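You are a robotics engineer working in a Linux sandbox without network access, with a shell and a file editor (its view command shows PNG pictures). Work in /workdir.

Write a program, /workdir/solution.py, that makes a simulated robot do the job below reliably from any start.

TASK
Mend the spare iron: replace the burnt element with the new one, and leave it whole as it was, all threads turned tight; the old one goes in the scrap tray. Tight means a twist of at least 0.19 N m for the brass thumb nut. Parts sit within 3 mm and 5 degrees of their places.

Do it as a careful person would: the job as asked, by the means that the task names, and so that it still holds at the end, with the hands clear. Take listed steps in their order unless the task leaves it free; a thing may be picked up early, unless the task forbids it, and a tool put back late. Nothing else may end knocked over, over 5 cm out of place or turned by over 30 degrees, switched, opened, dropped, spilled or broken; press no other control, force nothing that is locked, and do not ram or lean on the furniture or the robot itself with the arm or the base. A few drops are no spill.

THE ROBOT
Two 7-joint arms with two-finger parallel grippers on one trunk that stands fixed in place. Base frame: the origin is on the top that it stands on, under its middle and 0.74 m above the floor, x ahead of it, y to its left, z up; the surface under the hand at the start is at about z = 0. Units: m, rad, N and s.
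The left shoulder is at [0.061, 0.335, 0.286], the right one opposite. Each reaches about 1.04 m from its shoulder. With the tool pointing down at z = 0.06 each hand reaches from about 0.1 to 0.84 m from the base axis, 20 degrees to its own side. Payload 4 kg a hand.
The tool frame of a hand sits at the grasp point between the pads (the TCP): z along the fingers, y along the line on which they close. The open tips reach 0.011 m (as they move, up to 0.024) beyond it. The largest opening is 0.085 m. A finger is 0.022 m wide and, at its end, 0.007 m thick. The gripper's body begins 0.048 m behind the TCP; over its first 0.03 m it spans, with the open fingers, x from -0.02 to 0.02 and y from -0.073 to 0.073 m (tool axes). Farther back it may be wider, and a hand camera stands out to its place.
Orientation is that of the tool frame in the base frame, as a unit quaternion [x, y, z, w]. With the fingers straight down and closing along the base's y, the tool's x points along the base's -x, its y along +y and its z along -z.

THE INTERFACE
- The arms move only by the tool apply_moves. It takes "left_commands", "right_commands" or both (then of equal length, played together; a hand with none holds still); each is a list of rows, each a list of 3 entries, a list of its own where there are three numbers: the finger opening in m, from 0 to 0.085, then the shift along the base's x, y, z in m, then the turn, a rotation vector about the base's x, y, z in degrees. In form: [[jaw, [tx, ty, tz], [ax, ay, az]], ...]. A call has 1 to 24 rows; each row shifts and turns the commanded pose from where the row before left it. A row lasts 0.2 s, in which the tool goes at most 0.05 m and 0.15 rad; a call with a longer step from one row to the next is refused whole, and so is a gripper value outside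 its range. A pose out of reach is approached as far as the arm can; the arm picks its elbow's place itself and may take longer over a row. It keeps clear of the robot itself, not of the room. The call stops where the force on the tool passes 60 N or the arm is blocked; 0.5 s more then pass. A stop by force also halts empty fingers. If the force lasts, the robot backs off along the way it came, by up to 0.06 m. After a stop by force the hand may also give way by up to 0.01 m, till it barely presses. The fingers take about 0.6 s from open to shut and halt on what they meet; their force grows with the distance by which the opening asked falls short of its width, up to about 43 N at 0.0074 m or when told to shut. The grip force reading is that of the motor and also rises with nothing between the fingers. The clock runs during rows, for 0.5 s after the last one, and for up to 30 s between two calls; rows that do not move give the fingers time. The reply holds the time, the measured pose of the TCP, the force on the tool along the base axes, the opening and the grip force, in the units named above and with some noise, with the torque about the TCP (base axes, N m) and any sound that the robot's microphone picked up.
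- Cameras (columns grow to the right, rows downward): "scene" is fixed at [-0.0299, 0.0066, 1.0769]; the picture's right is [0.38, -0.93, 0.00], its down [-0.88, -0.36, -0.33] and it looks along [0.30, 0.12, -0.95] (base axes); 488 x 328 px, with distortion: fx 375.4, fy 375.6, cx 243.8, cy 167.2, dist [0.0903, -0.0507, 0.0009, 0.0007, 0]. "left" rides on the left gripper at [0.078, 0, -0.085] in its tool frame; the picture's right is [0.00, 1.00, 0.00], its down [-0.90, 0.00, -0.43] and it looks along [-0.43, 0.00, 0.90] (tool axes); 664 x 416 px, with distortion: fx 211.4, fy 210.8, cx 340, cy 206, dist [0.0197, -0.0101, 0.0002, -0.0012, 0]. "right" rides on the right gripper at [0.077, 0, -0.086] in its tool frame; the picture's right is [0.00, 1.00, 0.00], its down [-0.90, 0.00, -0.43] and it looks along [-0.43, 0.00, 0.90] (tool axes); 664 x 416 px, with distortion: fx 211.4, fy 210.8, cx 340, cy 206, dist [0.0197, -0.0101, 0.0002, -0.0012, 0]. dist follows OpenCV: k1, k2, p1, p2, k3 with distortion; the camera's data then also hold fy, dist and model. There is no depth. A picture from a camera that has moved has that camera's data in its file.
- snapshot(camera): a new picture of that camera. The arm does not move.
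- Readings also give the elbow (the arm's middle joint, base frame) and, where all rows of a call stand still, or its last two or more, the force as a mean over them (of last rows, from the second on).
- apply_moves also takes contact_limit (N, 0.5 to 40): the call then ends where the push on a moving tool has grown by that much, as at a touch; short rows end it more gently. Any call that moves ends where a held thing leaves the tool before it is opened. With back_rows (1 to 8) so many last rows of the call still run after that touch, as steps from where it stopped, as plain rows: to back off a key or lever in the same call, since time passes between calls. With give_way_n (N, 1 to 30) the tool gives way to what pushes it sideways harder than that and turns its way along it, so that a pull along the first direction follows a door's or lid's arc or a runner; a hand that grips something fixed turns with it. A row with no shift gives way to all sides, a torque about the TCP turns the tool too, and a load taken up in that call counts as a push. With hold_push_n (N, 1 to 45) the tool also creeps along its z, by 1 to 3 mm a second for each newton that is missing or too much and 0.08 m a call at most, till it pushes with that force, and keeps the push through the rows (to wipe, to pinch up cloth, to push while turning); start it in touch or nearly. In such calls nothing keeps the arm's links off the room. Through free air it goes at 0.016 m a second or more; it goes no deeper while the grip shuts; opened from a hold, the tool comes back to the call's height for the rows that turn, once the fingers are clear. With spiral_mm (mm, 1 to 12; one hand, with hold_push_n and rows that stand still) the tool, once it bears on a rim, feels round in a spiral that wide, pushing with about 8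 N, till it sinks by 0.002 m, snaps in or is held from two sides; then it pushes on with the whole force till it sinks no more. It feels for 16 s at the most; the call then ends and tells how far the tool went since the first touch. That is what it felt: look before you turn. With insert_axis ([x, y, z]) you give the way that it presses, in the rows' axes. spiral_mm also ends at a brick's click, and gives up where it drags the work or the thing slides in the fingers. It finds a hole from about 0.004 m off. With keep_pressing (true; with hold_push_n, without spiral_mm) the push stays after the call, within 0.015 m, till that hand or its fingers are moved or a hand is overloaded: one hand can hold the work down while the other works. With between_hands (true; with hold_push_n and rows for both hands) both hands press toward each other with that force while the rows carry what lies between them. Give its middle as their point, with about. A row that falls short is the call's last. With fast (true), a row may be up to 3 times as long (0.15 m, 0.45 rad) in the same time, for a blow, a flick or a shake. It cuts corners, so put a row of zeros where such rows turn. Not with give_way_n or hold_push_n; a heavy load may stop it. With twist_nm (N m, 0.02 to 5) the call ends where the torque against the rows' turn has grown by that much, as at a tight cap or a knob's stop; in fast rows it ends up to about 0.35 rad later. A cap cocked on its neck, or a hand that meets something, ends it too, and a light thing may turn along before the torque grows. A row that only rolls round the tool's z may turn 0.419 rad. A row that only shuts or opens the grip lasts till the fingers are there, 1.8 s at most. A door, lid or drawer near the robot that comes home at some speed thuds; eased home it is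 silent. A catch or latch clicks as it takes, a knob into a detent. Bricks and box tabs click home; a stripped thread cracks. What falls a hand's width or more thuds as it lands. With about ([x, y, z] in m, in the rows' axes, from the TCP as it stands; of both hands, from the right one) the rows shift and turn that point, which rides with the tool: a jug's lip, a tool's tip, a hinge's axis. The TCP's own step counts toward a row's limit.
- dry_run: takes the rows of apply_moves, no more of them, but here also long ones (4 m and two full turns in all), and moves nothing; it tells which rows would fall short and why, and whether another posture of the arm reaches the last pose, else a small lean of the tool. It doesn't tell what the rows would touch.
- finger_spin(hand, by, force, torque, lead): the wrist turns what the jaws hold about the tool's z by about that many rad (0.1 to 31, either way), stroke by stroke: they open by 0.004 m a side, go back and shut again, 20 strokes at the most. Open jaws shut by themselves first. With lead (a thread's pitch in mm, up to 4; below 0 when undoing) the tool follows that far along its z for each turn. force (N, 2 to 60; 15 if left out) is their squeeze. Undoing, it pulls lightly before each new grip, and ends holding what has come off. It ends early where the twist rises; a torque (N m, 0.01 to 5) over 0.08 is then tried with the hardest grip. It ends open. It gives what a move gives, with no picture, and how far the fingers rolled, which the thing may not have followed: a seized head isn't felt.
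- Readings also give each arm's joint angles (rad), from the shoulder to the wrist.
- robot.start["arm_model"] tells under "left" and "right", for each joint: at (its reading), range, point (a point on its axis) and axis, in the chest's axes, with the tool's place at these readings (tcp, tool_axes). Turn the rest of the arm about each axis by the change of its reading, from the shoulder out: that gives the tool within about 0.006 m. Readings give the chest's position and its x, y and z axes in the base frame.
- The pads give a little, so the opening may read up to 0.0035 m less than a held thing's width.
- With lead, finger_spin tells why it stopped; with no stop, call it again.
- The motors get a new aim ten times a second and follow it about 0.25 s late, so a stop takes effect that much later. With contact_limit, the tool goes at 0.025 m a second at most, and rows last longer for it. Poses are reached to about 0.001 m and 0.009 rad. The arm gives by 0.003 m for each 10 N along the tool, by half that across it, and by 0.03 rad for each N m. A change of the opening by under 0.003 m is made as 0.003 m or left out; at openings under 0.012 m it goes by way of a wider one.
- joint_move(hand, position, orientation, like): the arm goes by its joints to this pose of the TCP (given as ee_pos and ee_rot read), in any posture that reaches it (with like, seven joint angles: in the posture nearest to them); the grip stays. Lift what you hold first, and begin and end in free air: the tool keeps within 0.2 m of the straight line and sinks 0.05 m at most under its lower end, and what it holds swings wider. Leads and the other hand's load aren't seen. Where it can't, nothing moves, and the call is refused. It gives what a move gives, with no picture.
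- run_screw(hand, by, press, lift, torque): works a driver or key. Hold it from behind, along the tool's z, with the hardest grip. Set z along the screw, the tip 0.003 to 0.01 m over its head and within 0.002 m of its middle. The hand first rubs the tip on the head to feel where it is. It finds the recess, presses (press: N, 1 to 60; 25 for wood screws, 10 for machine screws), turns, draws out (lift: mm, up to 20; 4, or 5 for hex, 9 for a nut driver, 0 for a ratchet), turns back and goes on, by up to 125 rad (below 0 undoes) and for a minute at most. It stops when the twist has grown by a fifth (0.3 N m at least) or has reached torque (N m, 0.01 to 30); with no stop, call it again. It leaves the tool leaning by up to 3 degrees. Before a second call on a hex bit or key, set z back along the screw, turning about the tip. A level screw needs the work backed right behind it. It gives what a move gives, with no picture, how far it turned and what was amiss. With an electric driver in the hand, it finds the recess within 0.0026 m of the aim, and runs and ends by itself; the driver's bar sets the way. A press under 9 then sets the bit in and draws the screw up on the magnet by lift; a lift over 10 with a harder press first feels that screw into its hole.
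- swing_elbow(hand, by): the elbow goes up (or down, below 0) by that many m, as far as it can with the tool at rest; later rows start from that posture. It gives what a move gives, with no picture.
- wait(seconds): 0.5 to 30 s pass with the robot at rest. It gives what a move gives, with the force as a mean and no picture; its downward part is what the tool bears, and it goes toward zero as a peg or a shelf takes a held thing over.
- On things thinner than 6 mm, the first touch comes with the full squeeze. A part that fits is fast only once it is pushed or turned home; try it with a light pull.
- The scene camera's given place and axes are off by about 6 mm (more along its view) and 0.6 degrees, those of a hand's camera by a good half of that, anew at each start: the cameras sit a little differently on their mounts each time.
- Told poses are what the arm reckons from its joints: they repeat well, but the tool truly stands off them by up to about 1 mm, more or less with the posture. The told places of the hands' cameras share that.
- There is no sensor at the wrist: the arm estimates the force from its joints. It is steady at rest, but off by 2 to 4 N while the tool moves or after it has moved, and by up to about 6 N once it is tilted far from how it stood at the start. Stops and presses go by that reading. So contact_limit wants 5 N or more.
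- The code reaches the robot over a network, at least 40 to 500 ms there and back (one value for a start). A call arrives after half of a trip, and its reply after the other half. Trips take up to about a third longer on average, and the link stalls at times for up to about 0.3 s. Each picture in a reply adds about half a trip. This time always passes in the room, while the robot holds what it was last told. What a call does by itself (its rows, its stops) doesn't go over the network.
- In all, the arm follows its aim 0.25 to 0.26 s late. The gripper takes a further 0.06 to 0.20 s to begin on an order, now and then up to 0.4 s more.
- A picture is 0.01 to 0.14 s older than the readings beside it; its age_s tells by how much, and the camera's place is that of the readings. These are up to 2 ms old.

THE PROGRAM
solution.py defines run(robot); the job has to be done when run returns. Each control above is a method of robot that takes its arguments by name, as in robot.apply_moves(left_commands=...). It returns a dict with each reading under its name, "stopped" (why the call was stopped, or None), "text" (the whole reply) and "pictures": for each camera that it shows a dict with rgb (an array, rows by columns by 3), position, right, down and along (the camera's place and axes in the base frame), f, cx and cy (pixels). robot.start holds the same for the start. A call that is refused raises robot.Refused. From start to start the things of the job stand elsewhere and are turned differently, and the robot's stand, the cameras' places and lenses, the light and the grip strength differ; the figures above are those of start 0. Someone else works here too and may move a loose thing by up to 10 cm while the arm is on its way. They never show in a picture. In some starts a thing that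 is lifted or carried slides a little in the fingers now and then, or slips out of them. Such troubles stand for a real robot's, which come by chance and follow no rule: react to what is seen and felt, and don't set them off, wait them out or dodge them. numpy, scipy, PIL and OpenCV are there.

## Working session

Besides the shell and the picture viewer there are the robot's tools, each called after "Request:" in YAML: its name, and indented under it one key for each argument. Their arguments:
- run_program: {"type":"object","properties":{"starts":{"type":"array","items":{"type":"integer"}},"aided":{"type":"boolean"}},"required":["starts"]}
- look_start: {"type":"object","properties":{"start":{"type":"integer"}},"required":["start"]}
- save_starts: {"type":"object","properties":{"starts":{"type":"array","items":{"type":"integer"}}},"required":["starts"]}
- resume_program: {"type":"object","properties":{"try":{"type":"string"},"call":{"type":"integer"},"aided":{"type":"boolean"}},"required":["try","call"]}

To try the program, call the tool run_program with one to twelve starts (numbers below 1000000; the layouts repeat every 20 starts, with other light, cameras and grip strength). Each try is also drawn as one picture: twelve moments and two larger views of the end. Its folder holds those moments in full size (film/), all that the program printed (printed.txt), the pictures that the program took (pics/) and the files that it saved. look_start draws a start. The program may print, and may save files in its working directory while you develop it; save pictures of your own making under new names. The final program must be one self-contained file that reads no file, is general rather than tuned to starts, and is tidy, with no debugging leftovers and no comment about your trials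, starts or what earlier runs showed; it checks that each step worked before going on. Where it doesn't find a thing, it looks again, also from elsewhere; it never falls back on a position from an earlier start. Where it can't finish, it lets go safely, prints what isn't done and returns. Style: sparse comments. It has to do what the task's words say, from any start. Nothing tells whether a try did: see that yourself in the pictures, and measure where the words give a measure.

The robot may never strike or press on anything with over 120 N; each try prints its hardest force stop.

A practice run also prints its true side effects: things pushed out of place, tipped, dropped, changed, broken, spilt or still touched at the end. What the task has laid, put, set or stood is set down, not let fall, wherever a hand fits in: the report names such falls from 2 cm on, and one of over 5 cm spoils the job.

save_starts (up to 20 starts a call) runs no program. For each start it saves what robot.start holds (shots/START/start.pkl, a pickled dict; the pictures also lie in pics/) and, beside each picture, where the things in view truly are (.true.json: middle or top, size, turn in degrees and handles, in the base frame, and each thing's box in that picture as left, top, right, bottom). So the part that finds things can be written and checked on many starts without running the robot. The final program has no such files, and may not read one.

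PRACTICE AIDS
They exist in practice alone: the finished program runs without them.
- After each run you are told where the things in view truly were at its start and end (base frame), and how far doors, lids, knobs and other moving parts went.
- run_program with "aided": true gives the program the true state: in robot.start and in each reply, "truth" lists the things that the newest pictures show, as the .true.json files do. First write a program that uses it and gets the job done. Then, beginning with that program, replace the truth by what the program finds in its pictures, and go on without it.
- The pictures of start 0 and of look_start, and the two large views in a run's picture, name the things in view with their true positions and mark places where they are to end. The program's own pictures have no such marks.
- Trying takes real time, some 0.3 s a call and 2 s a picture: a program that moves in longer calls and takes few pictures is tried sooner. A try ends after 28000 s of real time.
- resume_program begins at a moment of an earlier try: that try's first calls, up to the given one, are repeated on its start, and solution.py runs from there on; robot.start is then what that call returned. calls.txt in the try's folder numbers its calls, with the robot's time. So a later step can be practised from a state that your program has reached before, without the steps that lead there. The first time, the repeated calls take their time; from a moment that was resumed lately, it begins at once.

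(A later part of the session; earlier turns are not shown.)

```bash
cd /workdir && cat src/g_job.py; cat dev/tail.py; cat build.py
```

```text
# ---------------------------------------------------------------- the job

STROKE = 270
TILTS = range(-20, 31, 5)
TRIAL_SHIFTS = [(0, 0), (0, 0), (0, 1), (0, -1), (1, 0), (-1, 0), (1, 1), (-1, -1), (1, -1), (-1, 1)]


class Job(Bench):
    def steps(self):
        return [('look over the bench', self.survey, ()),
                *((f'take the {nut.name} off', self.unscrew, (nut,)) for nut in NUTS),
                *((f'take the {part.name} off', self.take_off, (part,)) for part in (COVER, PLATE)),
                ('put the burnt element in the scrap tray', self.scrap, ()),
                *((f'fit the {part.name}', self.put_on, (part,)) for part in (NEW, PLATE, COVER)),
                *((f'screw the {nut.name} on tight', self.screw_on, (nut,)) for nut in NUTS)]

    def aside(self, part):
        """Where the part had best wait: the nuts before the iron, the large parts behind it."""
        spot = {NUTS[0]: (0.02, -0.12), NUTS[1]: (0.16, -0.12), COVER: (-0.125, 0.15), PLATE: (0.135, 0.145)}
        return (self.iron @ Pose([*spot.get(part, (0.3, 0.0)), 0])).level(0)

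    def fetch(self, part, targets):
        """Picks the part up in a way that suits one of the targets. Returns the arm and that target."""
        ways = ((0, 180), TILTS) if part in (BURNT, NEW) else ((0, 180), (0,))
        for _ in range(6):
            choice = self.plan(part, targets, *ways)
            direct = choice is not None
            if not direct:
                turns = (0, 90, 180, 270) if part in (BURNT, NEW) else (0, 180)
                choice = self.plan(part, [self.where[part]], turns, TILTS)
            if choice is None:
                raise Trouble(f'the {part.name} is out of reach')
            arm, grip, target = choice
            if self.take(arm, part, grip):
                self.lift(arm)
                if direct:
                    return arm, target
                self.put_aside(arm)
        raise Trouble(f'the {part.name} could not be picked up')

    def put_aside(self, arm):
        part = arm.load
        wish = self.aside(part)
        if part in NUTS:
            wish = arm.rolled(wish.p, 0) @ arm.hold
        elif arm.comfort(arm.eased(self.hand_for(arm, wish))) < 0.4:
            wish = wish.turned(90)
        self.set_down(arm, self.free_spot(part, arm, arm.hold.inv(), wish.level(0)))

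    def take_off(self, part):
        arm, _ = self.fetch(part, [self.aside(part)])
        self.put_aside(arm)

    def glance(self, arm, hand):
        """A view past the load of what lies under this pose of the hand."""
        arm.travel(arm.eased(hand.at_height(TRAVEL_HEIGHT).moved([0.13, 0, 0])))
        return arm.look().without(arm.load.at(arm.pose @ arm.hold, 0.004))

    def scrap(self):
        def places():
            return [self.where[TRAY].at_height(TRAY_FLOOR) @ Pose([0, 0, 0], yaw=yaw) @ Pose(-BURNT.middle)
                    for yaw in (0, 180)]

        if self.refit(TRAY, [next(self.lookouts(self.where[TRAY].p))]) is None:
            self.search(TRAY)
        arm, target = self.fetch(BURNT, places())
        view = self.glance(arm, self.hand_for(arm, target))
        if self.refit(TRAY, [view]) is None and not self.pick_out(TRAY, [view]):
            raise Trouble('the scrap tray has gone')
        self.set_down(arm, min(places(), key=lambda place: gap(place, target)[1]))
        inside = self.where[TRAY].inv().at(self.where[BURNT].at(BURNT.footprint))
        if np.any(abs(inside).max(0) > (0.132, 0.0695, 0.01)):
            raise Trouble('the burnt element does not lie flat in the tray')

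    def measure_iron(self, arm, grip, part):
        """Finds the soleplate with the camera that will guide the part onto it."""
        self.use(arm).grip(WIDE_OPEN)
        hand = hand_at(self.iron.at([0.09, 0, 0]), (self.iron @ grip).yaw)
        views = []
        for height in (0.17, 0.11):
            arm.travel(arm.eased(hand.at_height(height)))
            views.append(arm.look())
        self.fit_iron(views)

    def fit_iron(self, views):
        result = settle(views, SOLE, self.iron, FLAT)
        if not sure(result):
            mats = candidates(views, MAT, 0, self.where[MAT].p, 0.15, self.where[MAT].yaw + np.arange(-40, 41, 2))
            if mats:
                moved = mats[0][0] @ self.where[MAT].inv()
                result = settle(views, SOLE, moved @ self.iron, FLAT)
        if not sure(result):
            raise Trouble('the soleplate cannot be made out')
        moved = result[0] @ self.iron.inv()
        for part, pose in self.where.items():
            if part is MAT or part is not TRAY and apart(part, pose, self.home(part)) < 0.005:
                self.where[part] = moved @ pose
        self.iron = result[0]

    def put_on(self, part):
        ways = ((0, 180), TILTS if part is NEW else (0,))
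        choice = self.plan(part, [self.home(part)], *ways)
        if choice:
            self.measure_iron(*choice[:2], part)
        arm, _ = self.fetch(part, [self.home(part)])
        known = self.iron
        self.fit_iron([self.glance(arm, self.hand_for(arm, self.home(part)))])
        if choice and arm is choice[0] and apart(PLATE, known, self.iron) < 0.002:
            self.iron = known
        self.thread_on(arm, part)
        if arm.feel(self.hand_for(arm, self.home(part)).moved(-0.001 * UP), 12) > 0.004:
            raise Trouble(f'the {part.name} does not go down')
        self.release(arm, part)
        self.where[part] = self.home(part)
        pose, met, _ = settle([arm.look()], part.shape, self.home(part), FREE, 0.002)
        if met < 0.5 or apart(part, pose, self.home(part)) > 0.003:
            raise Trouble(f'the {part.name} does not sit in its place')

    def thread_on(self, arm, part):
        """Lowers the part until both studs are in its holes."""
        tips = self.iron.at_height(STUD_TOP - part.entry)
        self.carry(arm, tips, 0.012 + part.entry)
        missed = np.array([True, True])
        for along, across in TRIAL_SHIFTS:
            heel, nose = 0.0012 * across * missed
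            target = tips @ Pose([0.0012 * along, heel, 0], yaw=np.degrees((nose - heel) / HOLES[1, 0]))
            arm.reach(self.hand_for(arm, target).moved(0.005 * UP), 0.0005)
            self.check_hold(arm)
            for height in (0.003, 0.0015, 0.0005, -0.0007):
                arm.reach(self.hand_for(arm, target).moved(height * UP), 0.0004, 0.15)
            arm.feel(self.hand_for(arm, target).moved(-0.008 * UP), 6)
            missed = self.check_hold(arm).at(HOLES)[:, 2] > tips.p[2] - 0.004
            if not missed.any():
                return
            arm.rise(0.014, 0.005)
            self.check_hold(arm)
        raise Trouble(f'the {part.name} does not go onto the studs')

    def nut_arm(self, *points):
        return max(self.arms, key=lambda arm: arm.comfort(
            *(arm.rolled(point + height * UP, 0) for point in points for height in (TIPS, 0.08))) + 0.05 * (arm is self.busy))

    def over_nut(self, arm, nut, roll, height=0.0):
        return arm.rolled(self.where[nut].p + (nut.grip[2] + TIPS + height) * UP, roll)

    def fit_nut(self, nut, views):
        result = settle(views, nut.shape, self.where[nut], (3, 3, 2, 0.01, 0.01, 0.01), 0.002)
        if not sure(result):
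            raise Trouble(f'the {nut.name} is not on its stud')
        self.where[nut] = result[0]
        return result[0].p[2]

    def close_in(self, arm, nut, way):
        """Brings the open fingers round a nut on its stud. Returns a view of it."""
        self.use(arm).grip(nut.width + 0.012)
        views = []
        for roll in (-way * 40, -way * STROKE / 2):
            arm.travel(self.over_nut(arm, nut, roll, 0.06))
            views.append(arm.look())
        self.fit_nut(nut, views)
        if arm.feel(self.over_nut(arm, nut, -way * STROKE / 2)) > 0.003:
            arm.rise(0.05)
            raise Trouble(f'something is in the way of the {nut.name}')
        return views[0]

    def regrip(self, arm, nut, way, view):
        """Rolls the open hand back for a stroke and centres it on the nut. Returns the nut's height."""
        back = -way * STROKE / 2 - arm.roll(arm.pose)
        if abs(back) > 15:
            arm.spin(back)
        height = self.fit_nut(nut, [view, arm.look()])
        arm.reach(self.over_nut(arm, nut, -way * STROKE / 2))
        return height

    def let_nut_go(self, arm, nut):
        arm.grip(nut.width + 0.01)
        return arm.look()

    def unscrew(self, nut):
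        if np.hypot(*(self.where[nut].p - self.home(nut).p)[:2]) > 0.03:
            return
        arm = self.nut_arm(self.home(nut).p, self.aside(nut).p)
        view = self.close_in(arm, nut, 1)
        for stroke_count in range(20):
            height = self.regrip(arm, nut, 1, view)
            tight = height < nut.seat + 0.0015
            arm.grip(0 if tight else nut.width - 0.003)
            arm.spin(STROKE)
            if height > THREAD_TOP - 0.001 or stroke_count > 8:
                arm.grip(0)
                before, weight = arm.pose, arm.weigh()
                arm.rise(0.003)
                if weight - arm.weigh() < 4 and arm.pose.p[2] - before.p[2] > 0.002:
                    break
                arm.rise(-0.003)
            view = self.let_nut_go(arm, nut)
        else:
            raise Trouble(f'the {nut.name} does not come off')
        arm.load, arm.hold = nut, grip_on(nut).inv()
        self.lift(arm)
        self.put_aside(arm)

    def start_nut(self, arm, nut):
        """Sets the held nut on its stud."""
        stud = self.home(nut).p
        for _ in range(4):
            target = (arm.rolled(stud, STROKE / 2) @ arm.hold).level(0)
            target.p = np.array([*stud[:2], STUD_TOP])
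            self.carry(arm, target, 0.03)
            for height in (0.004, 0.001):
                arm.reach(self.hand_for(arm, target).moved(height * UP), 0.0004)
            arm.feel(self.hand_for(arm, target.at_height(THREAD_TOP - 0.0005)), 6)
            if self.check_hold(arm).p[2] > THREAD_TOP + 0.002:
                arm.play([[arm.jaw, STILL, STILL]] * 2, hold_push_n=6, spiral_mm=3)
            if self.check_hold(arm).p[2] < THREAD_TOP + 0.002:
                return
            arm.rise(0.02)
        raise Trouble(f'the {nut.name} does not go onto its stud')

    def screw_on(self, nut):
        if np.hypot(*(self.where[nut].p - self.home(nut).p)[:2]) < 0.005:
            arm = self.nut_arm(self.home(nut).p)
            view = self.close_in(arm, nut, -1)
        else:
            arm = self.fetch_nut(nut)
            self.start_nut(arm, nut)
            arm.spin(-STROKE)
            self.where[nut], arm.load = self.check_hold(arm).level(self.where[nut].p[2]), None
            view = self.let_nut_go(arm, nut)
        last = np.inf
        for _ in range(20):
            height = self.regrip(arm, nut, -1, view)
            low = height < nut.seat + 0.0015
            if low and last - height < 0.0004 and self.tighten(arm, nut):
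                return self.release(arm, nut)
            if arm.roll(arm.pose) > STROKE / 2 - 10:
                arm.grip(0 if low else nut.width - 0.003)
                if height > THREAD_TOP - 0.001:
                    arm.rise(-0.001)
                arm.spin(-STROKE)
            view, last = self.let_nut_go(arm, nut), height
        raise Trouble(f'the {nut.name} does not get tight')

    def tighten(self, arm, nut):
        """Turns the nut with the hardest grip. Returns whether it then resists the twist asked for."""
        arm.grip(0)
        arm.spin(-90)
        arm.grip(nut.width + 0.01)
        arm.reach(self.over_nut(arm, nut, 45))
        stopped = arm.note(arm.robot.finger_spin(hand=arm.side, by=1.0, torque=0.22, lead=1))
        return 'rose' in (stopped or '')

    def fetch_nut(self, nut):
        """Finds the stud, then picks up the nut with the same arm."""
        for _ in range(5):
            arm = self.use(self.nut_arm(self.home(nut).p, self.where[nut].p))
            arm.grip(WIDE_OPEN)
            arm.travel(arm.eased(self.home(COVER) @ grip_on(COVER)).at_height(0.17))
            if self.refit(COVER, [arm.look()]) is None:
                raise Trouble('the cover cannot be made out')
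            self.iron = self.where[COVER].level(SOLE_TOP)
            self.where[nut] = (self.over_nut(arm, nut, 0) @ grip_on(nut).inv()).level(self.where[nut].p[2])
            if self.take(arm, nut, grip_on(nut)):
                self.lift(arm)
                return arm
        raise Trouble(f'the {nut.name} could not be picked up')

    def free_hands(self):
        """Sets down whatever is held and takes the hand up."""
        arm = self.busy
        if arm is None:
            return
        if arm.load and arm.width > arm.load.width - 0.008:
            arm.go(arm.pose.at_height(max(arm.pose.p[2], TRAVEL_HEIGHT)), 0.01)
            self.put_aside(arm)
        arm.load = None
        arm.grip(max(arm.jaw, min(arm.width + 0.012, WIDE_OPEN)))
        arm.go(arm.pose.at_height(max(arm.pose.p[2], TRAVEL_HEIGHT)))


def run(robot):
    job = Job(robot)
    steps = job.steps()
    for index, (name, step, arguments) in enumerate(steps):
        if not attempt(job, name, step, arguments):
            print('Not done:', '; '.join(name for name, _, _ in steps[index:]))
            break
    else:
        print('The iron is mended.')
    attempt(job, 'take the hands away', job.free_hands, ())


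def attempt(job, name, step, arguments, tries=4):
    for count in range(tries):
        try:
            if count:
                job.free_hands()
            step(*arguments)
            return True
        except Trouble as trouble:
            print(f'Trying to {name}: {trouble}.')
    return False


# ======== development only
import pickle, sys, time, traceback, os
np.set_printoptions(suppress=True, linewidth=220, precision=4)
LOG = open('log.txt', 'w', buffering=1)
DEV = dict(calls=0, t=0.0, n=0, truth=None, depth=0, reply=None)
def log(*a): print('%4d %6.1f ' % (DEV['calls'], DEV['t']) + '  ' * DEV['depth'], *a, file=LOG)
def ps(p):
    if isinstance(p, Pose): return '(%.1f %.1f %.1f y%.2f t%.2f)' % (*p.p * 1000, p.yaw, p.tilt)
    if isinstance(p, Part): return p.name
    if isinstance(p, Arm): return p.side
    if isinstance(p, View): return 'v%s' % p.n
    if isinstance(p, (list, tuple)): return '[' + ' '.join(ps(x) for x in p[:6]) + ']'
    if isinstance(p, (float, np.floating)): return '%.4f' % p
    if isinstance(p, Shape): return SHAPES.get(id(p), 'shape')
    return str(p)
PARTS = [MAT, TRAY, BURNT, NEW, PLATE, COVER, *NUTS]
SHAPES = {id(p.shape): p.name for p in PARTS}; SHAPES[id(COVER.held)] = 'cover held'; SHAPES[id(SOLE)] = 'sole'
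class Proxy:
    def __init__(self, robot): self._r = robot; self.start = robot.start; self.Refused = robot.Refused
    def __getattr__(self, name):
        def call(**kw):
            DEV['calls'] += 1
            try: r = getattr(self._r, name)(**kw)
            except self.Refused as e: log('REFUSED', name, e); raise
            DEV['t'] = r.get('time', DEV['t']); DEV['truth'] = r.get('truth') or DEV['truth']; DEV['reply'] = r
            extra = [l for l in r.get('text', '').split('\n') if l and not l.startswith(('left_', 'right_', 'chest', 'time', 'pictures', 'truth'))]
            if name != 'snapshot' and (extra or name != 'apply_moves'): log('!!', name, {k: v for k, v in kw.items() if 'comm' not in k and k not in ('position', 'like', 'orientation')}, ' | '.join(extra)[:330])
            return r
        return call
_look = Arm.look
def look(self):
    picture = self.robot.snapshot(camera=self.side)['pictures'][self.side]
    v = View(picture, self.pose, self.width, self.mount); DEV['n'] += 1; v.n = DEV['n']
    pic = dict(picture); pic['rgb'] = cv2.imencode('.png', picture['rgb'])[1]
    pickle.dump(dict(pic=pic, p=self.pose.p, R=self.pose.R, w=self.width, q=self.joints, side=self.side, mount=self.mount, truth=DEV['truth']), open('v%03d.pkl' % v.n, 'wb'))
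    log('look', v.n, self.side, ps(self.pose), 'w %.4f' % self.width, 'F', self.force.round(1), 'q', self.joints.round(2))
    return v
Arm.look = look
def traced(owner, name, enter=True):
    f = getattr(owner, name) if owner else globals()[name]
    def g(*a, **k):
        args = ' '.join(ps(x) for x in (a[1:] if owner in (Bench, Job) else a))
        if enter: log(name, args)
        DEV['depth'] += 1
        try: r = f(*a, **k)
        finally: DEV['depth'] -= 1
        if not enter: log(name, args, '->', ps(r))
        return r
    if owner: setattr(owner, name, g)
    else: globals()[name] = g
for n in 'calibrate search take lift release set_down'.split(): traced(Bench, n)
for n in 'pick_out free_spot plan'.split(): traced(Bench, n, False)
for n in 'measure_iron thread_on start_nut put_aside free_hands tighten'.split(): traced(Job, n)
traced(Arm, 'feel', False); traced(Arm, 'weigh', False); traced(None, 'calibrate', False)
_settle = settle
def settle(views, shape, pose, spread, nudge=0.004):
    r = _settle(views, shape, pose, spread, nudge); d = pose.inv() @ r[0]
    log('settle', ps(views), ps(shape), ps(r[0]), 'd', (d.p * 1e3).round(1), np.degrees(rotvec(d.R)).round(2), 'met %.2f vis %.2f' % r[1:])
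    FITS.append(([v.n for v in views], ps(shape), r[0].p, r[0].R, r[1], r[2])); pickle.dump(FITS, open('fits.pkl', 'wb'))
    return r
FITS = []
def state(job):
    P = lambda p: (p.p.tolist(), p.R.tolist())
    return dict(where={p.name: P(v) for p, v in job.where.items()}, iron=P(job.iron), table=cv2.imencode('.png', job.table)[1].tobytes(), busy=job.arms.index(job.busy), mounts=[a.mount.tolist() for a in job.arms], jaws=[a.jaw for a in job.arms], calls=DEV['calls'])
_attempt = attempt
def attempt(job, name, step, arguments, tries=4):
    names = [s[0] for s in job.steps()]; k = names.index(name) if name in names else 99
    if k < FIRST or LAST < k < 99: return True
    if STATE and k == FIRST:
        P = lambda p: Pose(p[0], np.array(p[1]))
        job.where = {p: P(STATE['where'][p.name]) for p in PARTS if p.name in STATE['where']}; job.iron = P(STATE['iron'])
        job.table = cv2.imdecode(np.frombuffer(STATE['table'], np.uint8), 0); job.busy = job.arms[STATE['busy']]; DEV['calls'] = STATE['calls']
        for a, m, j in zip(job.arms, STATE['mounts'], STATE['jaws']): a.mount, a.jaw = np.array(m), j
    if job.table is not None: pickle.dump(state(job), open('state%d.pkl' % k, 'wb'))
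    log('=====', k, name)
    def logged(*a):
        try: step(*a)
        except Trouble as t: log('TROUBLE', t); raise
    ok = _attempt(job, name, logged, arguments, min(tries, TRIES))
    for t in DEV['truth'] or []:
        if 'foot_top_z' in t and 'leaflet' not in t['name']: log('   T', t['name'], t['centre'], t['yaw'], t['tilt'])
    if k == LAST or not ok: print('step', k, 'ok' if ok else 'FAILED', 't', DEV['t'], 'calls', DEV['calls'])
    return ok
_run = run
def run(robot):
    p = Proxy(robot)
    if STATE:
        p.start = dict(robot.start); p.start.update(robot.wait(seconds=0.5)); STATE['calls'] += 1
        p.start.setdefault('arm_model', ARM_MODEL)
    try: _run(p)
    except Exception: log(traceback.format_exc()); print(traceback.format_exc()[-900:])
"""python build.py final | dev [last=N] [tries=N] [resume=RUN:STEP]"""
import sys, glob, pickle
src = ''.join(open(f).read() for f in sorted(glob.glob('/workdir/src/*.py')))
if sys.argv[1] == 'dev':
    o = dict(a.split('=') for a in sys.argv[2:]); state, first = None, 0
    if 'resume' in o:
        run, first = o['resume'].split(':'); d = glob.glob(f'/workdir/runs/{run}*')[0]
        state = pickle.load(open(f'{d}/state{first}.pkl', 'rb')); print(d, 'call', state['calls'])
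    model = {k: {'point': v['point']} for k, v in pickle.load(open('/workdir/shots/0/start.pkl', 'rb'))['arm_model'].items()}
    src += open('/workdir/dev/tail.py').read() + f"FIRST, LAST, TRIES = {first}, {o.get('last', 10)}, {o.get('tries', 4)}\nSTATE = {state!r}\nARM_MODEL = {model!r}\n"
    if 'extra' in o: src += open(o['extra']).read()
compile(src, 'solution.py', 'exec'); open('/workdir/solution.py', 'w').write(src); print(src.count('\n'), 'lines')
```

```bash
cd /workdir && cut -c1-260 runs/018_start0/log.txt; echo ------; cut -c1-260 runs/018_start2/log.txt
```

```text
   0    0.0  ===== 0 look over the bench
   1    8.8  !! joint_move {'hand': 'left'} 
   2    8.8  look 1 left (420.4 350.3 259.9 y179.89 t0.11) w 0.0853 F [-0.4  0.   0.7] q [-0.05  0.18  0.01  1.82  0.    1.14  0.06]
   3   16.8  !! joint_move {'hand': 'right'} 
   4   16.8  look 2 right (419.5 -349.8 260.6 y-179.77 t0.26) w 0.0853 F [0.4 0.6 0. ] q [-0.06  0.18  0.    1.82  0.    1.15  0.06]
   5   20.7  !! apply_moves {} left joints allow a turn about the tool's z of: [3.142, -4.189]
   5   20.7  calibrate right [v2] (287.3 71.3 0.0 y92.00 t0.00)
   6   24.9    !! apply_moves {} right joints allow a turn about the tool's z of: [4.712, -3.491]
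   7   25.9    !! apply_moves {} right joints allow a turn about the tool's z of: [4.538, -3.491]
   8   25.9    look 3 right (286.9 51.1 180.5 y-90.16 t0.16) w 0.0853 F [-0.2 -0.7  0.5] q [ 0.7   0.5  -0.49  1.7   0.27  1.01  0.29]
   9   30.6    !! apply_moves {} right joints allow a turn about the tool's z of: [2.443, -5.061]
  10   30.6    look 4 right (337.0 72.1 189.7 y-179.77 t20.28) w 0.0853 F [-1.3  0.2 -1. ] q [ 1.23  0.44  0.09  1.76  0.39  0.83 -1.4 ]
  11   34.6    !! apply_moves {} right joints allow a turn about the tool's z of: [1.396, -6.283]
  12   34.6    look 5 right (287.1 100.9 180.0 y95.03 t0.11) w 0.0853 F [1.3 0.5 0.9] q [ 1.27  0.54  0.29  1.57 -0.17  1.06 -2.42]
  12   34.6    calibrate [v2 v3 v4 v5] (278.6 78.6 0.0 y90.00 t0.00) -> [[ 0.0014 -0.0005 -0.0038 -0.0091  0.004  -0.0075] (279.2 70.3 0.0 y90.06 t0.00) 347]
  13   41.4  !! apply_moves {} right joints allow a turn about the tool's z of: [4.014, -4.538]
  14   43.5  !! apply_moves {} right joints allow a turn about the tool's z of: [4.189, -3.142]
  14   43.5  calibrate left [v1] (279.2 70.3 0.0 y90.06 t0.00)
  15   48.2    !! apply_moves {} left joints allow a turn about the tool's z of: [6.283, -0.698]
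  16   49.1    !! apply_moves {} left joints allow a turn about the tool's z of: [6.283, -0.698]
  17   50.0    !! apply_moves {} left joints allow a turn about the tool's z of: [6.283, -0.698]
  18   50.0    look 6 left (279.0 50.7 180.0 y-90.00 t0.41) w 0.0853 F [0.5 0.3 0. ] q [ 1.    0.27  0.13  1.99 -0.05  0.88 -2.41]
  19   54.1    !! apply_moves {} left joints allow a turn about the tool's z of: [5.236, -2.967]
  20   54.1    look 7 left (329.0 70.2 190.0 y179.75 t19.70) w 0.0853 F [-0.1  0.   0.8] q [ 0.94  0.19 -0.07  2.14  0.49  0.68 -1.37]
  21   58.1    !! apply_moves {} left joints allow a turn about the tool's z of: [3.84, -3.84]
  22   59.2    !! apply_moves {} left joints allow a turn about the tool's z of: [3.84, -3.84]
  23   59.2    look 8 left (278.6 100.7 180.2 y95.27 t0.26) w 0.0853 F [ 0.7 -1.  -0.2] q [ 0.46  0.22 -0.41  2.09  0.12  0.84  0.55]
  23   59.2    calibrate [v1 v6 v7 v8] (282.5 79.6 0.0 y90.00 t0.00) -> [[-0.0007  0.0059  0.004   0.      0.0064  0.0071] (281.8 69.2 0.0 y89.96 t0.00) 330]
  23   59.2  settle [v6 v7 v8] cover (281.8 -29.2 22.0 y90.11 t0.00) d [ 4.6 -0.1  0. ] [-0.    0.    0.15] met 0.26 vis 0.64
  23   59.2  settle [v6 v7 v8] cover (281.6 172.3 22.0 y-89.99 t0.00) d [-0.1 -0.2 -0. ] [-0.   -0.    0.05] met 0.81 vis 0.70
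  23   59.2    settle [v1] scrap tray (240.7 342.7 -0.0 y20.46 t0.00) d [10.8 -1.1 -0. ] [ 0.   -0.    0.46] met 0.35 vis 0.50
  23   59.2    settle [v1] scrap tray (343.6 378.9 -0.0 y18.79 t0.00) d [13.6 -2.  -0. ] [-0.   -0.   -1.21] met 0.39 vis 0.67
  23   59.2    settle [v1] scrap tray (270.5 353.5 -0.0 y18.83 t0.00) d [12.8 -1.  -0. ] [-0.   -0.   -1.17] met 0.36 vis 0.50
  23   59.2    settle [v2] scrap tray (142.4 -133.2 -0.0 y126.10 t0.00) d [-0.  -1.4 -0. ] [-0.   0.  -1.9] met 0.44 vis 0.22
  23   59.2    settle [v2] scrap tray (166.7 -111.2 -0.0 y150.91 t0.00) d [ 0.  -3.2 -0. ] [ 0.   -0.   -1.09] met 0.18 vis 0.33
  23   59.2    settle [v2] scrap tray (136.1 -568.2 0.0 y52.70 t0.00) d [-8.   0.3  0. ] [ 0.  -0.   0.7] met 0.25 vis 0.21
  23   59.2    settle [v2] scrap tray (145.4 -131.3 0.0 y175.16 t0.00) d [3.1 5.7 0. ] [-0.    0.    3.16] met 0.42 vis 0.26
  23   59.2    settle [v2] scrap tray (160.8 -567.0 -0.0 y5.61 t0.00) d [13.4 -1.9 -0. ] [-0.   -0.    1.61] met 0.75 vis 0.22
  23   59.2  pick_out scrap tray [v1 v2] -> True
  23   59.2    settle [v1] new element (325.5 216.7 -0.0 y-89.47 t0.00) d [-3.8 10.9 -0. ] [ 0.   -0.   -5.47] met 0.16 vis 0.79
  23   59.2    settle [v1] new element (564.4 337.7 0.0 y-109.44 t0.00) d [ 1.8 -5.9  0. ] [-0.    0.    2.56] met 0.23 vis 0.87
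  23   59.2    settle [v1] new element (534.3 212.4 -0.0 y80.69 t0.00) d [ 0.9 -2.  -0. ] [ 0.   -0.    0.69] met 0.16 vis 0.82
  23   59.2    settle [v1] new element (536.6 1.5 -0.0 y75.52 t0.00) d [-1.  -3.5 -0. ] [-0.   -0.   -0.48] met 0.20 vis 0.79
  23   59.2    settle [v1] new element (547.1 182.9 -0.0 y88.72 t0.00) d [ 0.5  0.9 -0. ] [ 0.   -0.    0.72] met 0.15 vis 0.84
  23   59.2    settle [v1] new element (599.8 171.1 -0.0 y-116.02 t0.00) d [ 0.7  1.4 -0. ] [ 0.   -0.   -0.02] met 0.23 vis 0.68
  23   59.2    settle [v2] new element (245.9 -226.4 -0.0 y-8.44 t0.00) d [-7.5  5.6 -0. ] [ 0.   -0.   -0.44] met 0.73 vis 0.79
  23   59.2    settle [v2] new element (402.2 -249.0 -0.0 y174.78 t0.00) d [ 9.  2. -0.] [ 0.   -0.   -1.22] met 0.39 vis 0.83
  23   59.2    settle [v2] new element (420.5 -284.5 0.0 y151.81 t0.00) d [-8.7 -8.6  0. ] [0.   0.   3.81] met 0.42 vis 0.84
  23   59.2    settle [v2] new element (263.2 -203.8 -0.0 y-34.73 t0.00) d [-0.7 -4.5 -0. ] [ 0.   -0.    1.27] met 0.32 vis 0.79
  23   59.2    settle [v2] new element (291.5 -259.8 0.0 y13.16 t0.00) d [-1.8  2.   0. ] [-0.   -0.    1.16] met 0.24 vis 0.82
  23   59.2    settle [v2] new element (250.8 -268.9 -0.0 y20.54 t0.00) d [-2.6  0.7 -0. ] [-0.   -0.    0.54] met 0.31 vis 0.82
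  23   59.2  pick_out new element [v1 v2] -> True
  23   59.2     T new element [0.344, -0.241, 0.012] -9.0 0
  23   59.2     T iron cover [0.28, 0.072, 0.072] -90.0 0
  23   59.2     T brass thumb nut [0.28, 0.173, 0.064] -90.0 0
  23   59.2     T brass thumb nut [0.28, -0.008, 0.064] -90.0 0
  23   59.2     T soleplate [0.28, 0.072, 0.038] -90.0 0
  23   59.2     T rubber service mat [0.28, 0.07, 0.005] -90.0 0
  23   59.2     T scrap tray [0.261, 0.416, 0.014] -71.0 0
  23   59.2  ===== 99 take the hands away
  23   59.2  free_hands 
  24   67.4    !! apply_moves {} left joints allow a turn about the tool's z of: [3.84, -3.84]
  25   68.4    !! apply_moves {} left joints allow a turn about the tool's z of: [3.84, -3.84]
  25   68.4     T new element [0.344, -0.241, 0.012] -9.0 0
  25   68.4     T iron cover [0.28, 0.072, 0.072] -90.0 0
  25   68.4     T brass thumb nut [0.28, 0.173, 0.064] -90.0 0
  25   68.4     T brass thumb nut [0.28, -0.008, 0.064] -90.0 0
  25   68.4     T soleplate [0.28, 0.072, 0.038] -90.0 0
  25   68.4     T rubber service mat [0.28, 0.07, 0.005] -90.0 0
  25   68.4     T scrap tray [0.261, 0.416, 0.014] -71.0 0
------
   0    0.0  ===== 0 look over the bench
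   1    7.5  !! joint_move {'hand': 'left'} 
   2    7.5  look 1 left (420.1 350.0 259.5 y-179.89 t0.26) w 0.0851 F [-1.3  0.2 -1.6] q [-0.03  0.18  0.04  1.82 -0.    1.14  0.06]
   3   15.6  !! joint_move {'hand': 'right'} 
   4   15.6  look 2 right (420.0 -349.8 260.0 y-179.89 t0.11) w 0.0851 F [0.  1.3 2.2] q [-0.1   0.18 -0.05  1.82  0.01  1.14  0.05]
   5   20.0  !! apply_moves {} left joints allow a turn about the tool's z of: [3.142, -4.189]
   6   21.6  !! apply_moves {} left joints allow a turn about the tool's z of: [3.142, -4.189]
   7   22.4  !! apply_moves {} left joints allow a turn about the tool's z of: [3.142, -4.189]
   7   22.4  calibrate right [v2] (227.3 -128.7 0.0 y92.00 t0.00)
   8   25.8    !! apply_moves {} right joints allow a turn about the tool's z of: [4.014, -3.665]
   9   26.7    !! apply_moves {} right joints allow a turn about the tool's z of: [3.84, -3.84]
  10   26.7    look 3 right (263.3 -109.9 180.6 y-90.16 t0.26) w 0.0851 F [1.7 2.4 0. ] q [ 0.38  0.2  -0.51  2.13  0.12  0.84  0.61]
  11   30.6    !! apply_moves {} right joints allow a turn about the tool's z of: [1.745, -5.236]
  12   31.4    !! apply_moves {} right joints allow a turn about the tool's z of: [1.745, -4.712]
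  13   31.4    look 4 right (307.6 -73.8 189.8 y179.96 t20.28) w 0.0851 F [2.3 1.4 1.1] q [ 1.08  0.17  0.02  2.18  0.5   0.68 -1.44]
  14   35.3    !! apply_moves {} right joints allow a turn about the tool's z of: [1.571, -6.283]
  15   36.2    !! apply_moves {} right joints allow a turn about the tool's z of: [0.698, -6.283]
  16   36.2    look 5 right (235.4 -87.3 180.4 y95.27 t0.32) w 0.0851 F [1.3 1.1 2.8] q [ 1.08  0.15  0.17  2.16 -0.04  0.83 -2.37]
  16   36.2    calibrate [v2 v3 v4 v5] (228.6 -123.4 0.0 y90.00 t0.00) -> [[-0.0004  0.0031 -0.01    0.0034  0.0027 -0.    ] (230.1 -130.7 0.0 y90.03 t0.00) 326]
  17   42.8  !! apply_moves {} right joints allow a turn about the tool's z of: [4.189, -3.142]
  18   44.4  !! apply_moves {} right joints allow a turn about the tool's z of: [4.189, -3.142]
  19   45.2  !! apply_moves {} right joints allow a turn about the tool's z of: [4.189, -3.142]
  19   45.2  calibrate left [v1] (230.1 -130.7 0.0 y90.03 t0.00)
  20   50.7    !! apply_moves {} left joints allow a turn about the tool's z of: [6.109, -1.745]
  21   52.8    !! apply_moves {} left joints allow a turn about the tool's z of: [6.283, -0.873]
  22   53.6    !! apply_moves {} left joints allow a turn about the tool's z of: [6.283, -0.873]
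  23   53.6    look 6 left (230.2 -151.3 179.4 y-90.49 t0.11) w 0.0851 F [-0.3 -1.5 -0.6] q [ 1.41  0.59  0.3   1.48 -0.19  1.09 -2.63]
  24   57.5    !! apply_moves {} left joints allow a turn about the tool's z of: [5.061, -2.269]
  25   57.5    look 7 left (280.1 -129.9 190.4 y-179.81 t20.04) w 0.0851 F [-1.   1.  -1.7] q [ 1.38  0.52  0.08  1.63  0.38  0.94 -1.53]
  26   61.4    !! apply_moves {} left joints allow a turn about the tool's z of: [3.665, -4.014]
  27   61.4    look 8 left (230.5 -101.1 180.7 y94.94 t0.11) w 0.0851 F [-0.7 -0.5 -0.9] q [ 0.86  0.55 -0.5   1.63  0.29  1.04  0.04]
  27   61.4    calibrate [v1 v6 v7 v8] (227.4 -127.4 0.0 y90.00 t0.00) -> [[ 0.001   0.0009  0.0051  0.0042  0.0042 -0.0063] (228.9 -130.9 0.0 y89.80 t0.00) 316]
  27   61.4  settle [v6 v7 v8] cover (229.3 -234.4 22.0 y89.91 t0.00) d [-0.4 -0.7 -0. ] [-0.   -0.    0.11] met 0.20 vis 0.65
  27   61.4  settle [v6 v7 v8] cover (229.3 -28.2 22.0 y-90.19 t0.00) d [ 0.2  0.1 -0. ] [ 0.   -0.    0.01] met 0.79 vis 0.69
  27   61.4    settle [v1] scrap tray (343.4 257.8 -0.0 y165.39 t0.00) d [-6.2  2.7 -0. ] [ 0.    0.   -2.61] met 0.41 vis 0.58
  27   61.4    settle [v1] scrap tray (231.5 280.2 -0.0 y175.51 t0.00) d [-2.2  3.3 -0. ] [0.   0.   3.51] met 0.20 vis 0.38
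  27   61.4    settle [v1] scrap tray (307.7 273.5 -0.0 y175.94 t0.00) d [-6.1  3.9 -0. ] [ 0.    0.   -0.06] met 0.35 vis 0.38
  27   61.4    settle [v2] scrap tray (160.0 -578.2 -0.0 y59.68 t0.00) d [-0.  -0.3 -0. ] [-0.    0.   -0.32] met 0.40 vis 0.16
  27   61.4    settle [v2] scrap tray (165.3 -132.0 -0.0 y121.96 t0.00) d [-7.9 -1.8 -0. ] [-0.   -0.    1.96] met 0.25 vis 0.17
  27   61.4    settle [v2] scrap tray (145.2 -590.8 -0.0 y63.67 t0.00) d [-0.  -1.6 -0. ] [-0.    0.   -0.33] met 0.00 vis 0.00
  27   61.4    settle [v2] scrap tray (145.9 -109.0 -0.0 y116.39 t0.00) d [ 0.  -2.4 -0. ] [-0.   -0.    0.39] met 0.00 vis 0.00
  27   61.4    settle [v2] scrap tray (176.8 -565.0 -0.0 y38.79 t0.00) d [-0.   1.4 -0. ] [-0.    0.   -1.21] met 0.21 vis 0.45
  27   61.4    settle [v2] scrap tray (188.0 -123.5 0.0 y153.65 t0.00) d [-7.9 -2.5  0. ] [-0.    0.    1.65] met 0.37 vis 0.28
  27   61.4  pick_out scrap tray [v1 v2] -> False
  27   61.4  search scrap tray
  28   65.8    !! apply_moves {} left joints allow a turn about the tool's z of: [3.665, -4.014]
  29   68.8    !! apply_moves {} left joints allow a turn about the tool's z of: [4.712, -3.665]
  30   68.8    look 9 left (419.9 100.3 229.6 y-180.00 t0.11) w 0.0851 F [-1.4  0.3 -1. ] q [ 0.49  0.36 -0.1   1.68  0.04  1.11 -0.6 ]
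  30   68.8      settle [v9] scrap tray (297.3 207.6 0.0 y90.68 t0.00) d [-6.5 -1.4  0. ] [-0.   -0.   -1.32] met 0.54 vis 0.55
  30   68.8      settle [v9] scrap tray (312.9 137.2 -0.0 y165.38 t0.00) d [-5.2 -0.6 -0. ] [-0.    0.    1.38] met 0.48 vis 0.79
  30   68.8      settle [v9] scrap tray (203.5 166.0 0.0 y165.12 t0.00) d [ 2.9 -5.6  0. ] [-0.   -0.   -6.88] met 0.39 vis 0.79
  30   68.8    pick_out scrap tray [v9] -> False
  31   74.4    !! apply_moves {} left joints allow a turn about the tool's z of: [3.142, -4.189]
  32   75.3    !! apply_moves {} right joints allow a turn about the tool's z of: [4.189, -3.142]
  33   79.8    !! apply_moves {} right joints allow a turn about the tool's z of: [3.665, -4.712]
  34   80.6    !! apply_moves {} right joints allow a turn about the tool's z of: [3.665, -4.712]
  35   81.5    !! apply_moves {} right joints allow a turn about the tool's z of: [3.665, -4.712]
  36   81.5    look 10 right (419.9 -99.8 230.0 y-179.77 t0.46) w 0.0851 F [0.1 0.9 1.4] q [ 0.57  0.36  0.01  1.68 -0.01  1.11 -0.55]
  36   81.5      settle [v10] scrap tray (296.7 203.7 -0.0 y74.82 t0.00) d [-3.2 -3.  -0. ] [-0.   -0.   14.82] met 0.80 vis 0.41
  36   81.5      settle [v10] scrap tray (276.8 171.0 0.0 y104.32 t0.00) d [9.4 0.6 0. ] [ 0.   -0.    0.32] met 0.43 vis 0.20
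  36   81.5    pick_out scrap tray [v10] -> True
  36   81.5    settle [v1] new element (271.9 -64.1 -0.0 y91.54 t0.00) d [-1.9 -8.3 -0. ] [-0.   -0.    3.54] met 0.13 vis 0.82
  36   81.5    settle [v1] new element (93.7 100.6 0.0 y28.00 t0.00) d [0. 0. 0.] [0. 0. 0.] met 0.00 vis 0.00
  36   81.5    settle [v1] new element (534.1 598.7 -0.0 y-82.17 t0.00) d [ 0.6 -2.8 -0. ] [ 0.   -0.    1.83] met 0.08 vis 0.83
  36   81.5    settle [v1] new element (540.0 415.2 -0.0 y84.89 t0.00) d [-3.1 -3.6 -0. ] [-0.   -0.    0.89] met 0.07 vis 0.89
  36   81.5    settle [v2] new element (532.2 -309.6 0.0 y103.90 t0.00) d [-2.5  1.4  0. ] [-0.   0.  -0.1] met 0.16 vis 0.89
  36   81.5    settle [v2] new element (570.2 -173.4 -0.0 y-120.43 t0.00) d [-0.5  1.6 -0. ] [ 0.   -0.   -0.43] met 0.16 vis 0.89
  36   81.5    settle [v2] new element (481.2 -314.9 0.0 y64.70 t0.00) d [-3.8  5.3  0. ] [0.  0.  0.7] met 0.20 vis 0.90
  36   81.5    settle [v2] new element (496.6 38.3 -0.0 y-87.63 t0.00) d [ 1.9 -1.1 -0. ] [-0.   -0.    0.37] met 0.13 vis 0.80
  36   81.5    settle [v2] new element (516.6 -164.6 -0.0 y-91.82 t0.00) d [ 0.8  0.1 -0. ] [ 0.   -0.    0.18] met 0.13 vis 0.97
  36   81.5    settle [v2] new element (508.4 13.7 0.0 y-99.20 t0.00) d [ 1.7 -3.6  0. ] [0.  0.  0.8] met 0.10 vis 0.80
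  36   81.5  pick_out new element [v1 v2] -> False
  36   81.5  search new element
  37   89.9    !! apply_moves {} right joints allow a turn about the tool's z of: [4.189, -3.142]
  38   90.8    !! apply_moves {} left joints allow a turn about the tool's z of: [3.142, -4.189]
  39   95.3    !! apply_moves {} left joints allow a turn about the tool's z of: [4.712, -3.665]
  40   96.3    !! apply_moves {} left joints allow a turn about the tool's z of: [4.712, -3.665]
  41   97.2    !! apply_moves {} left joints allow a turn about the tool's z of: [4.712, -3.665]
  42   98.0    !! apply_moves {} left joints allow a turn about the tool's z of: [4.712, -3.491]
  43   98.9    !! apply_moves {} left joints allow a turn about the tool's z of: [4.712, -3.665]
  44   98.9    look 11 left (419.1 99.8 229.8 y180.00 t0.36) w 0.0851 F [-0.3  0.4 -0.9] q [ 0.49  0.35 -0.11  1.69  0.04  1.1  -0.61]
  44   98.9      settle [v11] new element (494.2 -300.3 -0.0 y84.96 t0.00) d [-0.6 -0.4 -0. ] [-0.   -0.    0.96] met 0.13 vis 0.80
  44   98.9      settle [v11] new element (506.7 -255.4 -0.0 y95.16 t0.00) d [ 2.4  1.6 -0. ] [-0.   -0.   -0.84] met 0.14 vis 0.80
  44   98.9      settle [v11] new element (257.3 14.0 0.0 y-78.39 t0.00) d [-1.9 -1.3  0. ] [-0.    0.    1.61] met 0.11 vis 0.59
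  44   98.9      settle [v11] new element (487.5 -244.1 0.0 y64.33 t0.00) d [ 0.3 -0.7  0. ] [-0.    0.    0.33] met 0.17 vis 0.82
  44   98.9      settle [v11] new element (546.5 -104.4 -0.0 y-108.25 t0.00) d [-0.4  5.9 -0. ] [ 0.   -0.   -0.25] met 0.20 vis 0.83
  44   98.9      settle [v11] new element (298.9 -18.4 -0.0 y179.60 t0.00) d [-5.7 -4.7 -0. ] [-0.  -0.  -0.4] met 0.11 vis 0.64
  44   98.9    pick_out new element [v11] -> False
  45  105.7    !! apply_moves {} left joints allow a turn about the tool's z of: [3.142, -4.189]
  46  107.3    !! apply_moves {} left joints allow a turn about the tool's z of: [3.142, -4.189]
  47  108.1    !! apply_moves {} left joints allow a turn about the tool's z of: [3.142, -4.189]
  48  109.0    !! apply_moves {} left joints allow a turn about the tool's z of: [3.142, -4.189]
  49  110.5    !! apply_moves {} right joints allow a turn about the tool's z of: [4.189, -3.142]
  50  115.7    !! apply_moves {} right joints allow a turn about the tool's z of: [3.491, -4.712]
  51  115.7    look 12 right (420.1 -100.4 229.7 y179.77 t0.36) w 0.0851 F [ 0.3  2.4 -0.7] q [ 0.57  0.36  0.    1.68  0.    1.11 -0.57]
  51  115.7      settle [v12] new element (503.2 -264.0 -0.0 y-71.42 t0.00) d [ 1. -6. -0.] [-0.   -0.    0.58] met 0.17 vis 0.87
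  51  115.7      settle [v12] new element (549.7 -390.2 0.0 y109.52 t0.00) d [-0.   2.8  0. ] [ 0.    0.   -2.48] met 0.11 vis 0.85
  51  115.7      settle [v12] new element (539.4 -252.5 0.0 y-108.05 t0.00) d [-2.5 -1.2  0. ] [-0.    0.   -0.05] met 0.09 vis 0.85
  51  115.7      settle [v12] new element (508.5 -199.6 0.0 y96.73 t0.00) d [-1.9 -0.8  0. ] [-0.    0.    0.73] met 0.13 vis 0.97
  51  115.7      settle [v12] new element (502.4 -58.9 0.0 y-91.26 t0.00) d [10.5  0.2  0. ] [0.   0.   0.74] met 0.15 vis 0.97
  51  115.7    pick_out new element [v12] -> False
  52  122.5    !! apply_moves {} right joints allow a turn about the tool's z of: [4.189, -3.142]
  53  124.1    !! apply_moves {} right joints allow a turn about the tool's z of: [4.189, -3.142]
  54  125.0    !! apply_moves {} right joints allow a turn about the tool's z of: [4.189, -3.142]
  55  125.8    !! apply_moves {} left joints allow a turn about the tool's z of: [3.142, -4.189]
  56  129.4    !! apply_moves {} left joints allow a turn about the tool's z of: [4.363, -4.363]
  57  131.1    !! apply_moves {} left joints allow a turn about the tool's z of: [4.363, -3.142]
  58  131.9    !! apply_moves {} left joints allow a turn about the tool's z of: [4.363, -4.363]
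  59  131.9    look 13 left (419.9 330.8 230.3 y-179.77 t0.16) w 0.0851 F [-1.7 -0.3 -0.8] q [-0.02  0.21 -0.02  1.88  0.    1.05  0.  ]
  59  131.9      settle [v13] new element (270.2 -81.5 -0.0 y91.85 t0.00) d [-0.2 -6.7 -0. ] [ 0.   -0.    3.85] met 0.15 vis 0.82
  59  131.9      settle [v13] new element (500.1 -78.6 0.0 y102.27 t0.00) d [-2.1  9.6  0. ] [-0.    0.   -1.73] met 0.12 vis 0.78
  59  131.9      settle [v13] new element (120.4 98.2 -0.0 y29.02 t0.00) d [ 7.3 -0.7 -0. ] [ 0.   -0.    1.02] met 0.44 vis 0.03
  59  131.9      settle [v13] new element (221.4 -81.8 0.0 y61.41 t0.00) d [-12.4  -2.5   0. ] [0.   0.   1.41] met 0.17 vis 0.79
  59  131.9      settle [v13] new element (292.9 -65.4 -0.0 y115.67 t0.00) d [-0.5 -0.3 -0. ] [-0.   -0.   -0.33] met 0.11 vis 0.73
  59  131.9      settle [v13] new element (501.6 -72.3 -0.0 y88.20 t0.00) d [-3.2 -0.2 -0. ] [ 0.  -0.   0.2] met 0.13 vis 0.78
  59  131.9    pick_out new element [v13] -> False
  60  137.2    !! apply_moves {} left joints allow a turn about the tool's z of: [3.142, -4.189]
  61  138.0    !! apply_moves {} left joints allow a turn about the tool's z of: [3.142, -4.189]
  62  138.9    !! apply_moves {} left joints allow a turn about the tool's z of: [3.142, -4.189]
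  63  139.7    !! apply_moves {} right joints allow a turn about the tool's z of: [4.189, -3.142]
  64  143.3    !! apply_moves {} right joints allow a turn about the tool's z of: [4.363, -3.142]
  65  145.0    !! apply_moves {} right joints allow a turn about the tool's z of: [4.363, -3.142]
  66  145.8    !! apply_moves {} right joints allow a turn about the tool's z of: [4.363, -3.142]
  67  145.8    look 14 right (420.2 -329.9 229.3 y-179.54 t0.16) w 0.0851 F [0. 3. 1.] q [ 0.08  0.21  0.1   1.89 -0.02  1.04  0.04]
  67  145.8      settle [v14] new element (497.7 53.5 0.0 y-86.41 t0.00) d [-7.4 -1.9  0. ] [0.   0.   1.59] met 0.12 vis 0.80
  67  145.8      settle [v14] new element (500.8 -126.3 0.0 y88.68 t0.00) d [ 1.6 -1.   0. ] [-0.    0.    0.68] met 0.13 vis 0.90
  67  145.8      settle [v14] new element (511.0 16.9 0.0 y-100.19 t0.00) d [-0.  -1.5  0. ] [ 0.    0.   -0.19] met 0.10 vis 0.81
  67  145.8      settle [v14] new element (537.9 -186.2 -0.0 y-106.10 t0.00) d [ 8.3 -1.4 -0. ] [ 0.  -0.   1.9] met 0.16 vis 0.97
  67  145.8      settle [v14] new element (538.7 -313.3 -0.0 y106.83 t0.00) d [-1.8  1.8 -0. ] [-0.   -0.   -1.17] met 0.14 vis 0.97
  67  145.8    pick_out new element [v14] -> False
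  68  148.3    !! apply_moves {} right joints allow a turn about the tool's z of: [4.363, -3.142]
  69  150.3    !! apply_moves {} right joints allow a turn about the tool's z of: [4.189, -3.665]
  70  150.3    look 15 right (519.9 -450.5 230.3 y179.89 t0.11) w 0.0851 F [-1.   0.6  1.3] q [-0.16  0.46  0.16  1.52 -0.07  1.17  0.32]
  70  150.3      settle [v15] new element (529.3 -54.7 0.0 y-90.06 t0.00) d [0.2 0.9 0. ] [-0.    0.    1.94] met 0.20 vis 0.79
  70  150.3      settle [v15] new element (531.2 -186.4 0.0 y-102.24 t0.00) d [-2.5 -2.4  0. ] [0.   0.   1.76] met 0.13 vis 0.82
  70  150.3      settle [v15] new element (520.8 -35.9 0.0 y-86.09 t0.00) d [1.2 2.  0. ] [-0.    0.   -2.09] met 0.18 vis 0.79
  70  150.3      settle [v15] new element (503.0 -222.2 -0.0 y72.54 t0.00) d [ 0.2 -2.7 -0. ] [ 0.   -0.    0.54] met 0.12 vis 0.82
  70  150.3      settle [v15] new element (526.5 -126.1 0.0 y-87.04 t0.00) d [-0.3  5.   0. ] [0.   0.   0.96] met 0.22 vis 0.82
  70  150.3      settle [v15] new element (524.2 -362.8 -0.0 y90.24 t0.00) d [  2.8 -15.4  -0. ] [-0.   -0.    6.24] met 0.19 vis 0.85
  70  150.3    pick_out new element [v15] -> False
  71  152.9    !! apply_moves {} right joints allow a turn about the tool's z of: [4.189, -3.665]
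  72  156.1    !! apply_moves {} right joints allow a turn about the tool's z of: [5.236, -2.269]
  73  156.1    look 16 right (300.3 -600.3 229.8 y179.89 t0.11) w 0.0851 F [ 0.7  1.7 -0.9] q [-0.62  0.21  0.27  1.89 -0.06  1.04  0.92]
  73  156.1      settle [v16] new element (308.3 -427.5 0.0 y-148.54 t0.00) d [ 4.2 -6.5  0. ] [ 0.   -0.   -0.54] met 0.61 vis 0.81
  73  156.1      settle [v16] new element (196.4 -500.2 -0.0 y33.29 t0.00) d [ 0.3  8.7 -0. ] [ 0.   -0.   -2.71] met 0.33 vis 0.81
  73  156.1      settle [v16] new element (183.2 -525.4 -0.0 y44.28 t0.00) d [ 1.1  5.4 -0. ] [ 0.   -0.    0.28] met 0.34 vis 0.81
  73  156.1      settle [v16] new element (162.1 -499.3 0.0 y16.28 t0.00) d [-0.3 -0.7  0. ] [-0.    0.    0.28] met 0.32 vis 0.77
  73  156.1      settle [v16] new element (295.8 -403.0 0.0 y-121.23 t0.00) d [3.6 0.8 0. ] [ 0.    0.   -1.23] met 0.27 vis 0.82
  73  156.1      settle [v16] new element (200.9 -975.8 0.0 y79.96 t0.00) d [-0.9 -0.9  0. ] [ 0.    0.   -0.04] met 0.18 vis 0.81
  73  156.1    pick_out new element [v16] -> True
  73  156.1     T new element [0.224, -0.479, 0.012] -149.0 0
  73  156.1     T iron cover [0.23, -0.128, 0.072] -90.0 0
  73  156.1     T brass thumb nut [0.23, -0.027, 0.064] -90.0 0
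  73  156.1     T brass thumb nut [0.23, -0.208, 0.064] -90.0 0
  73  156.1  ===== 99 take the hands away
  73  156.1  free_hands 
  74  159.3    !! apply_moves {} right joints allow a turn about the tool's z of: [5.236, -2.269]
  75  160.2    !! apply_moves {} right joints allow a turn about the tool's z of: [5.236, -2.269]
  75  160.2     T new element [0.224, -0.479, 0.012] -149.0 0
  75  160.2     T iron cover [0.23, -0.128, 0.072] -90.0 0
  75  160.2     T brass thumb nut [0.23, -0.027, 0.064] -90.0 0
  75  160.2     T brass thumb nut [0.23, -0.208, 0.064] -90.0 0
```

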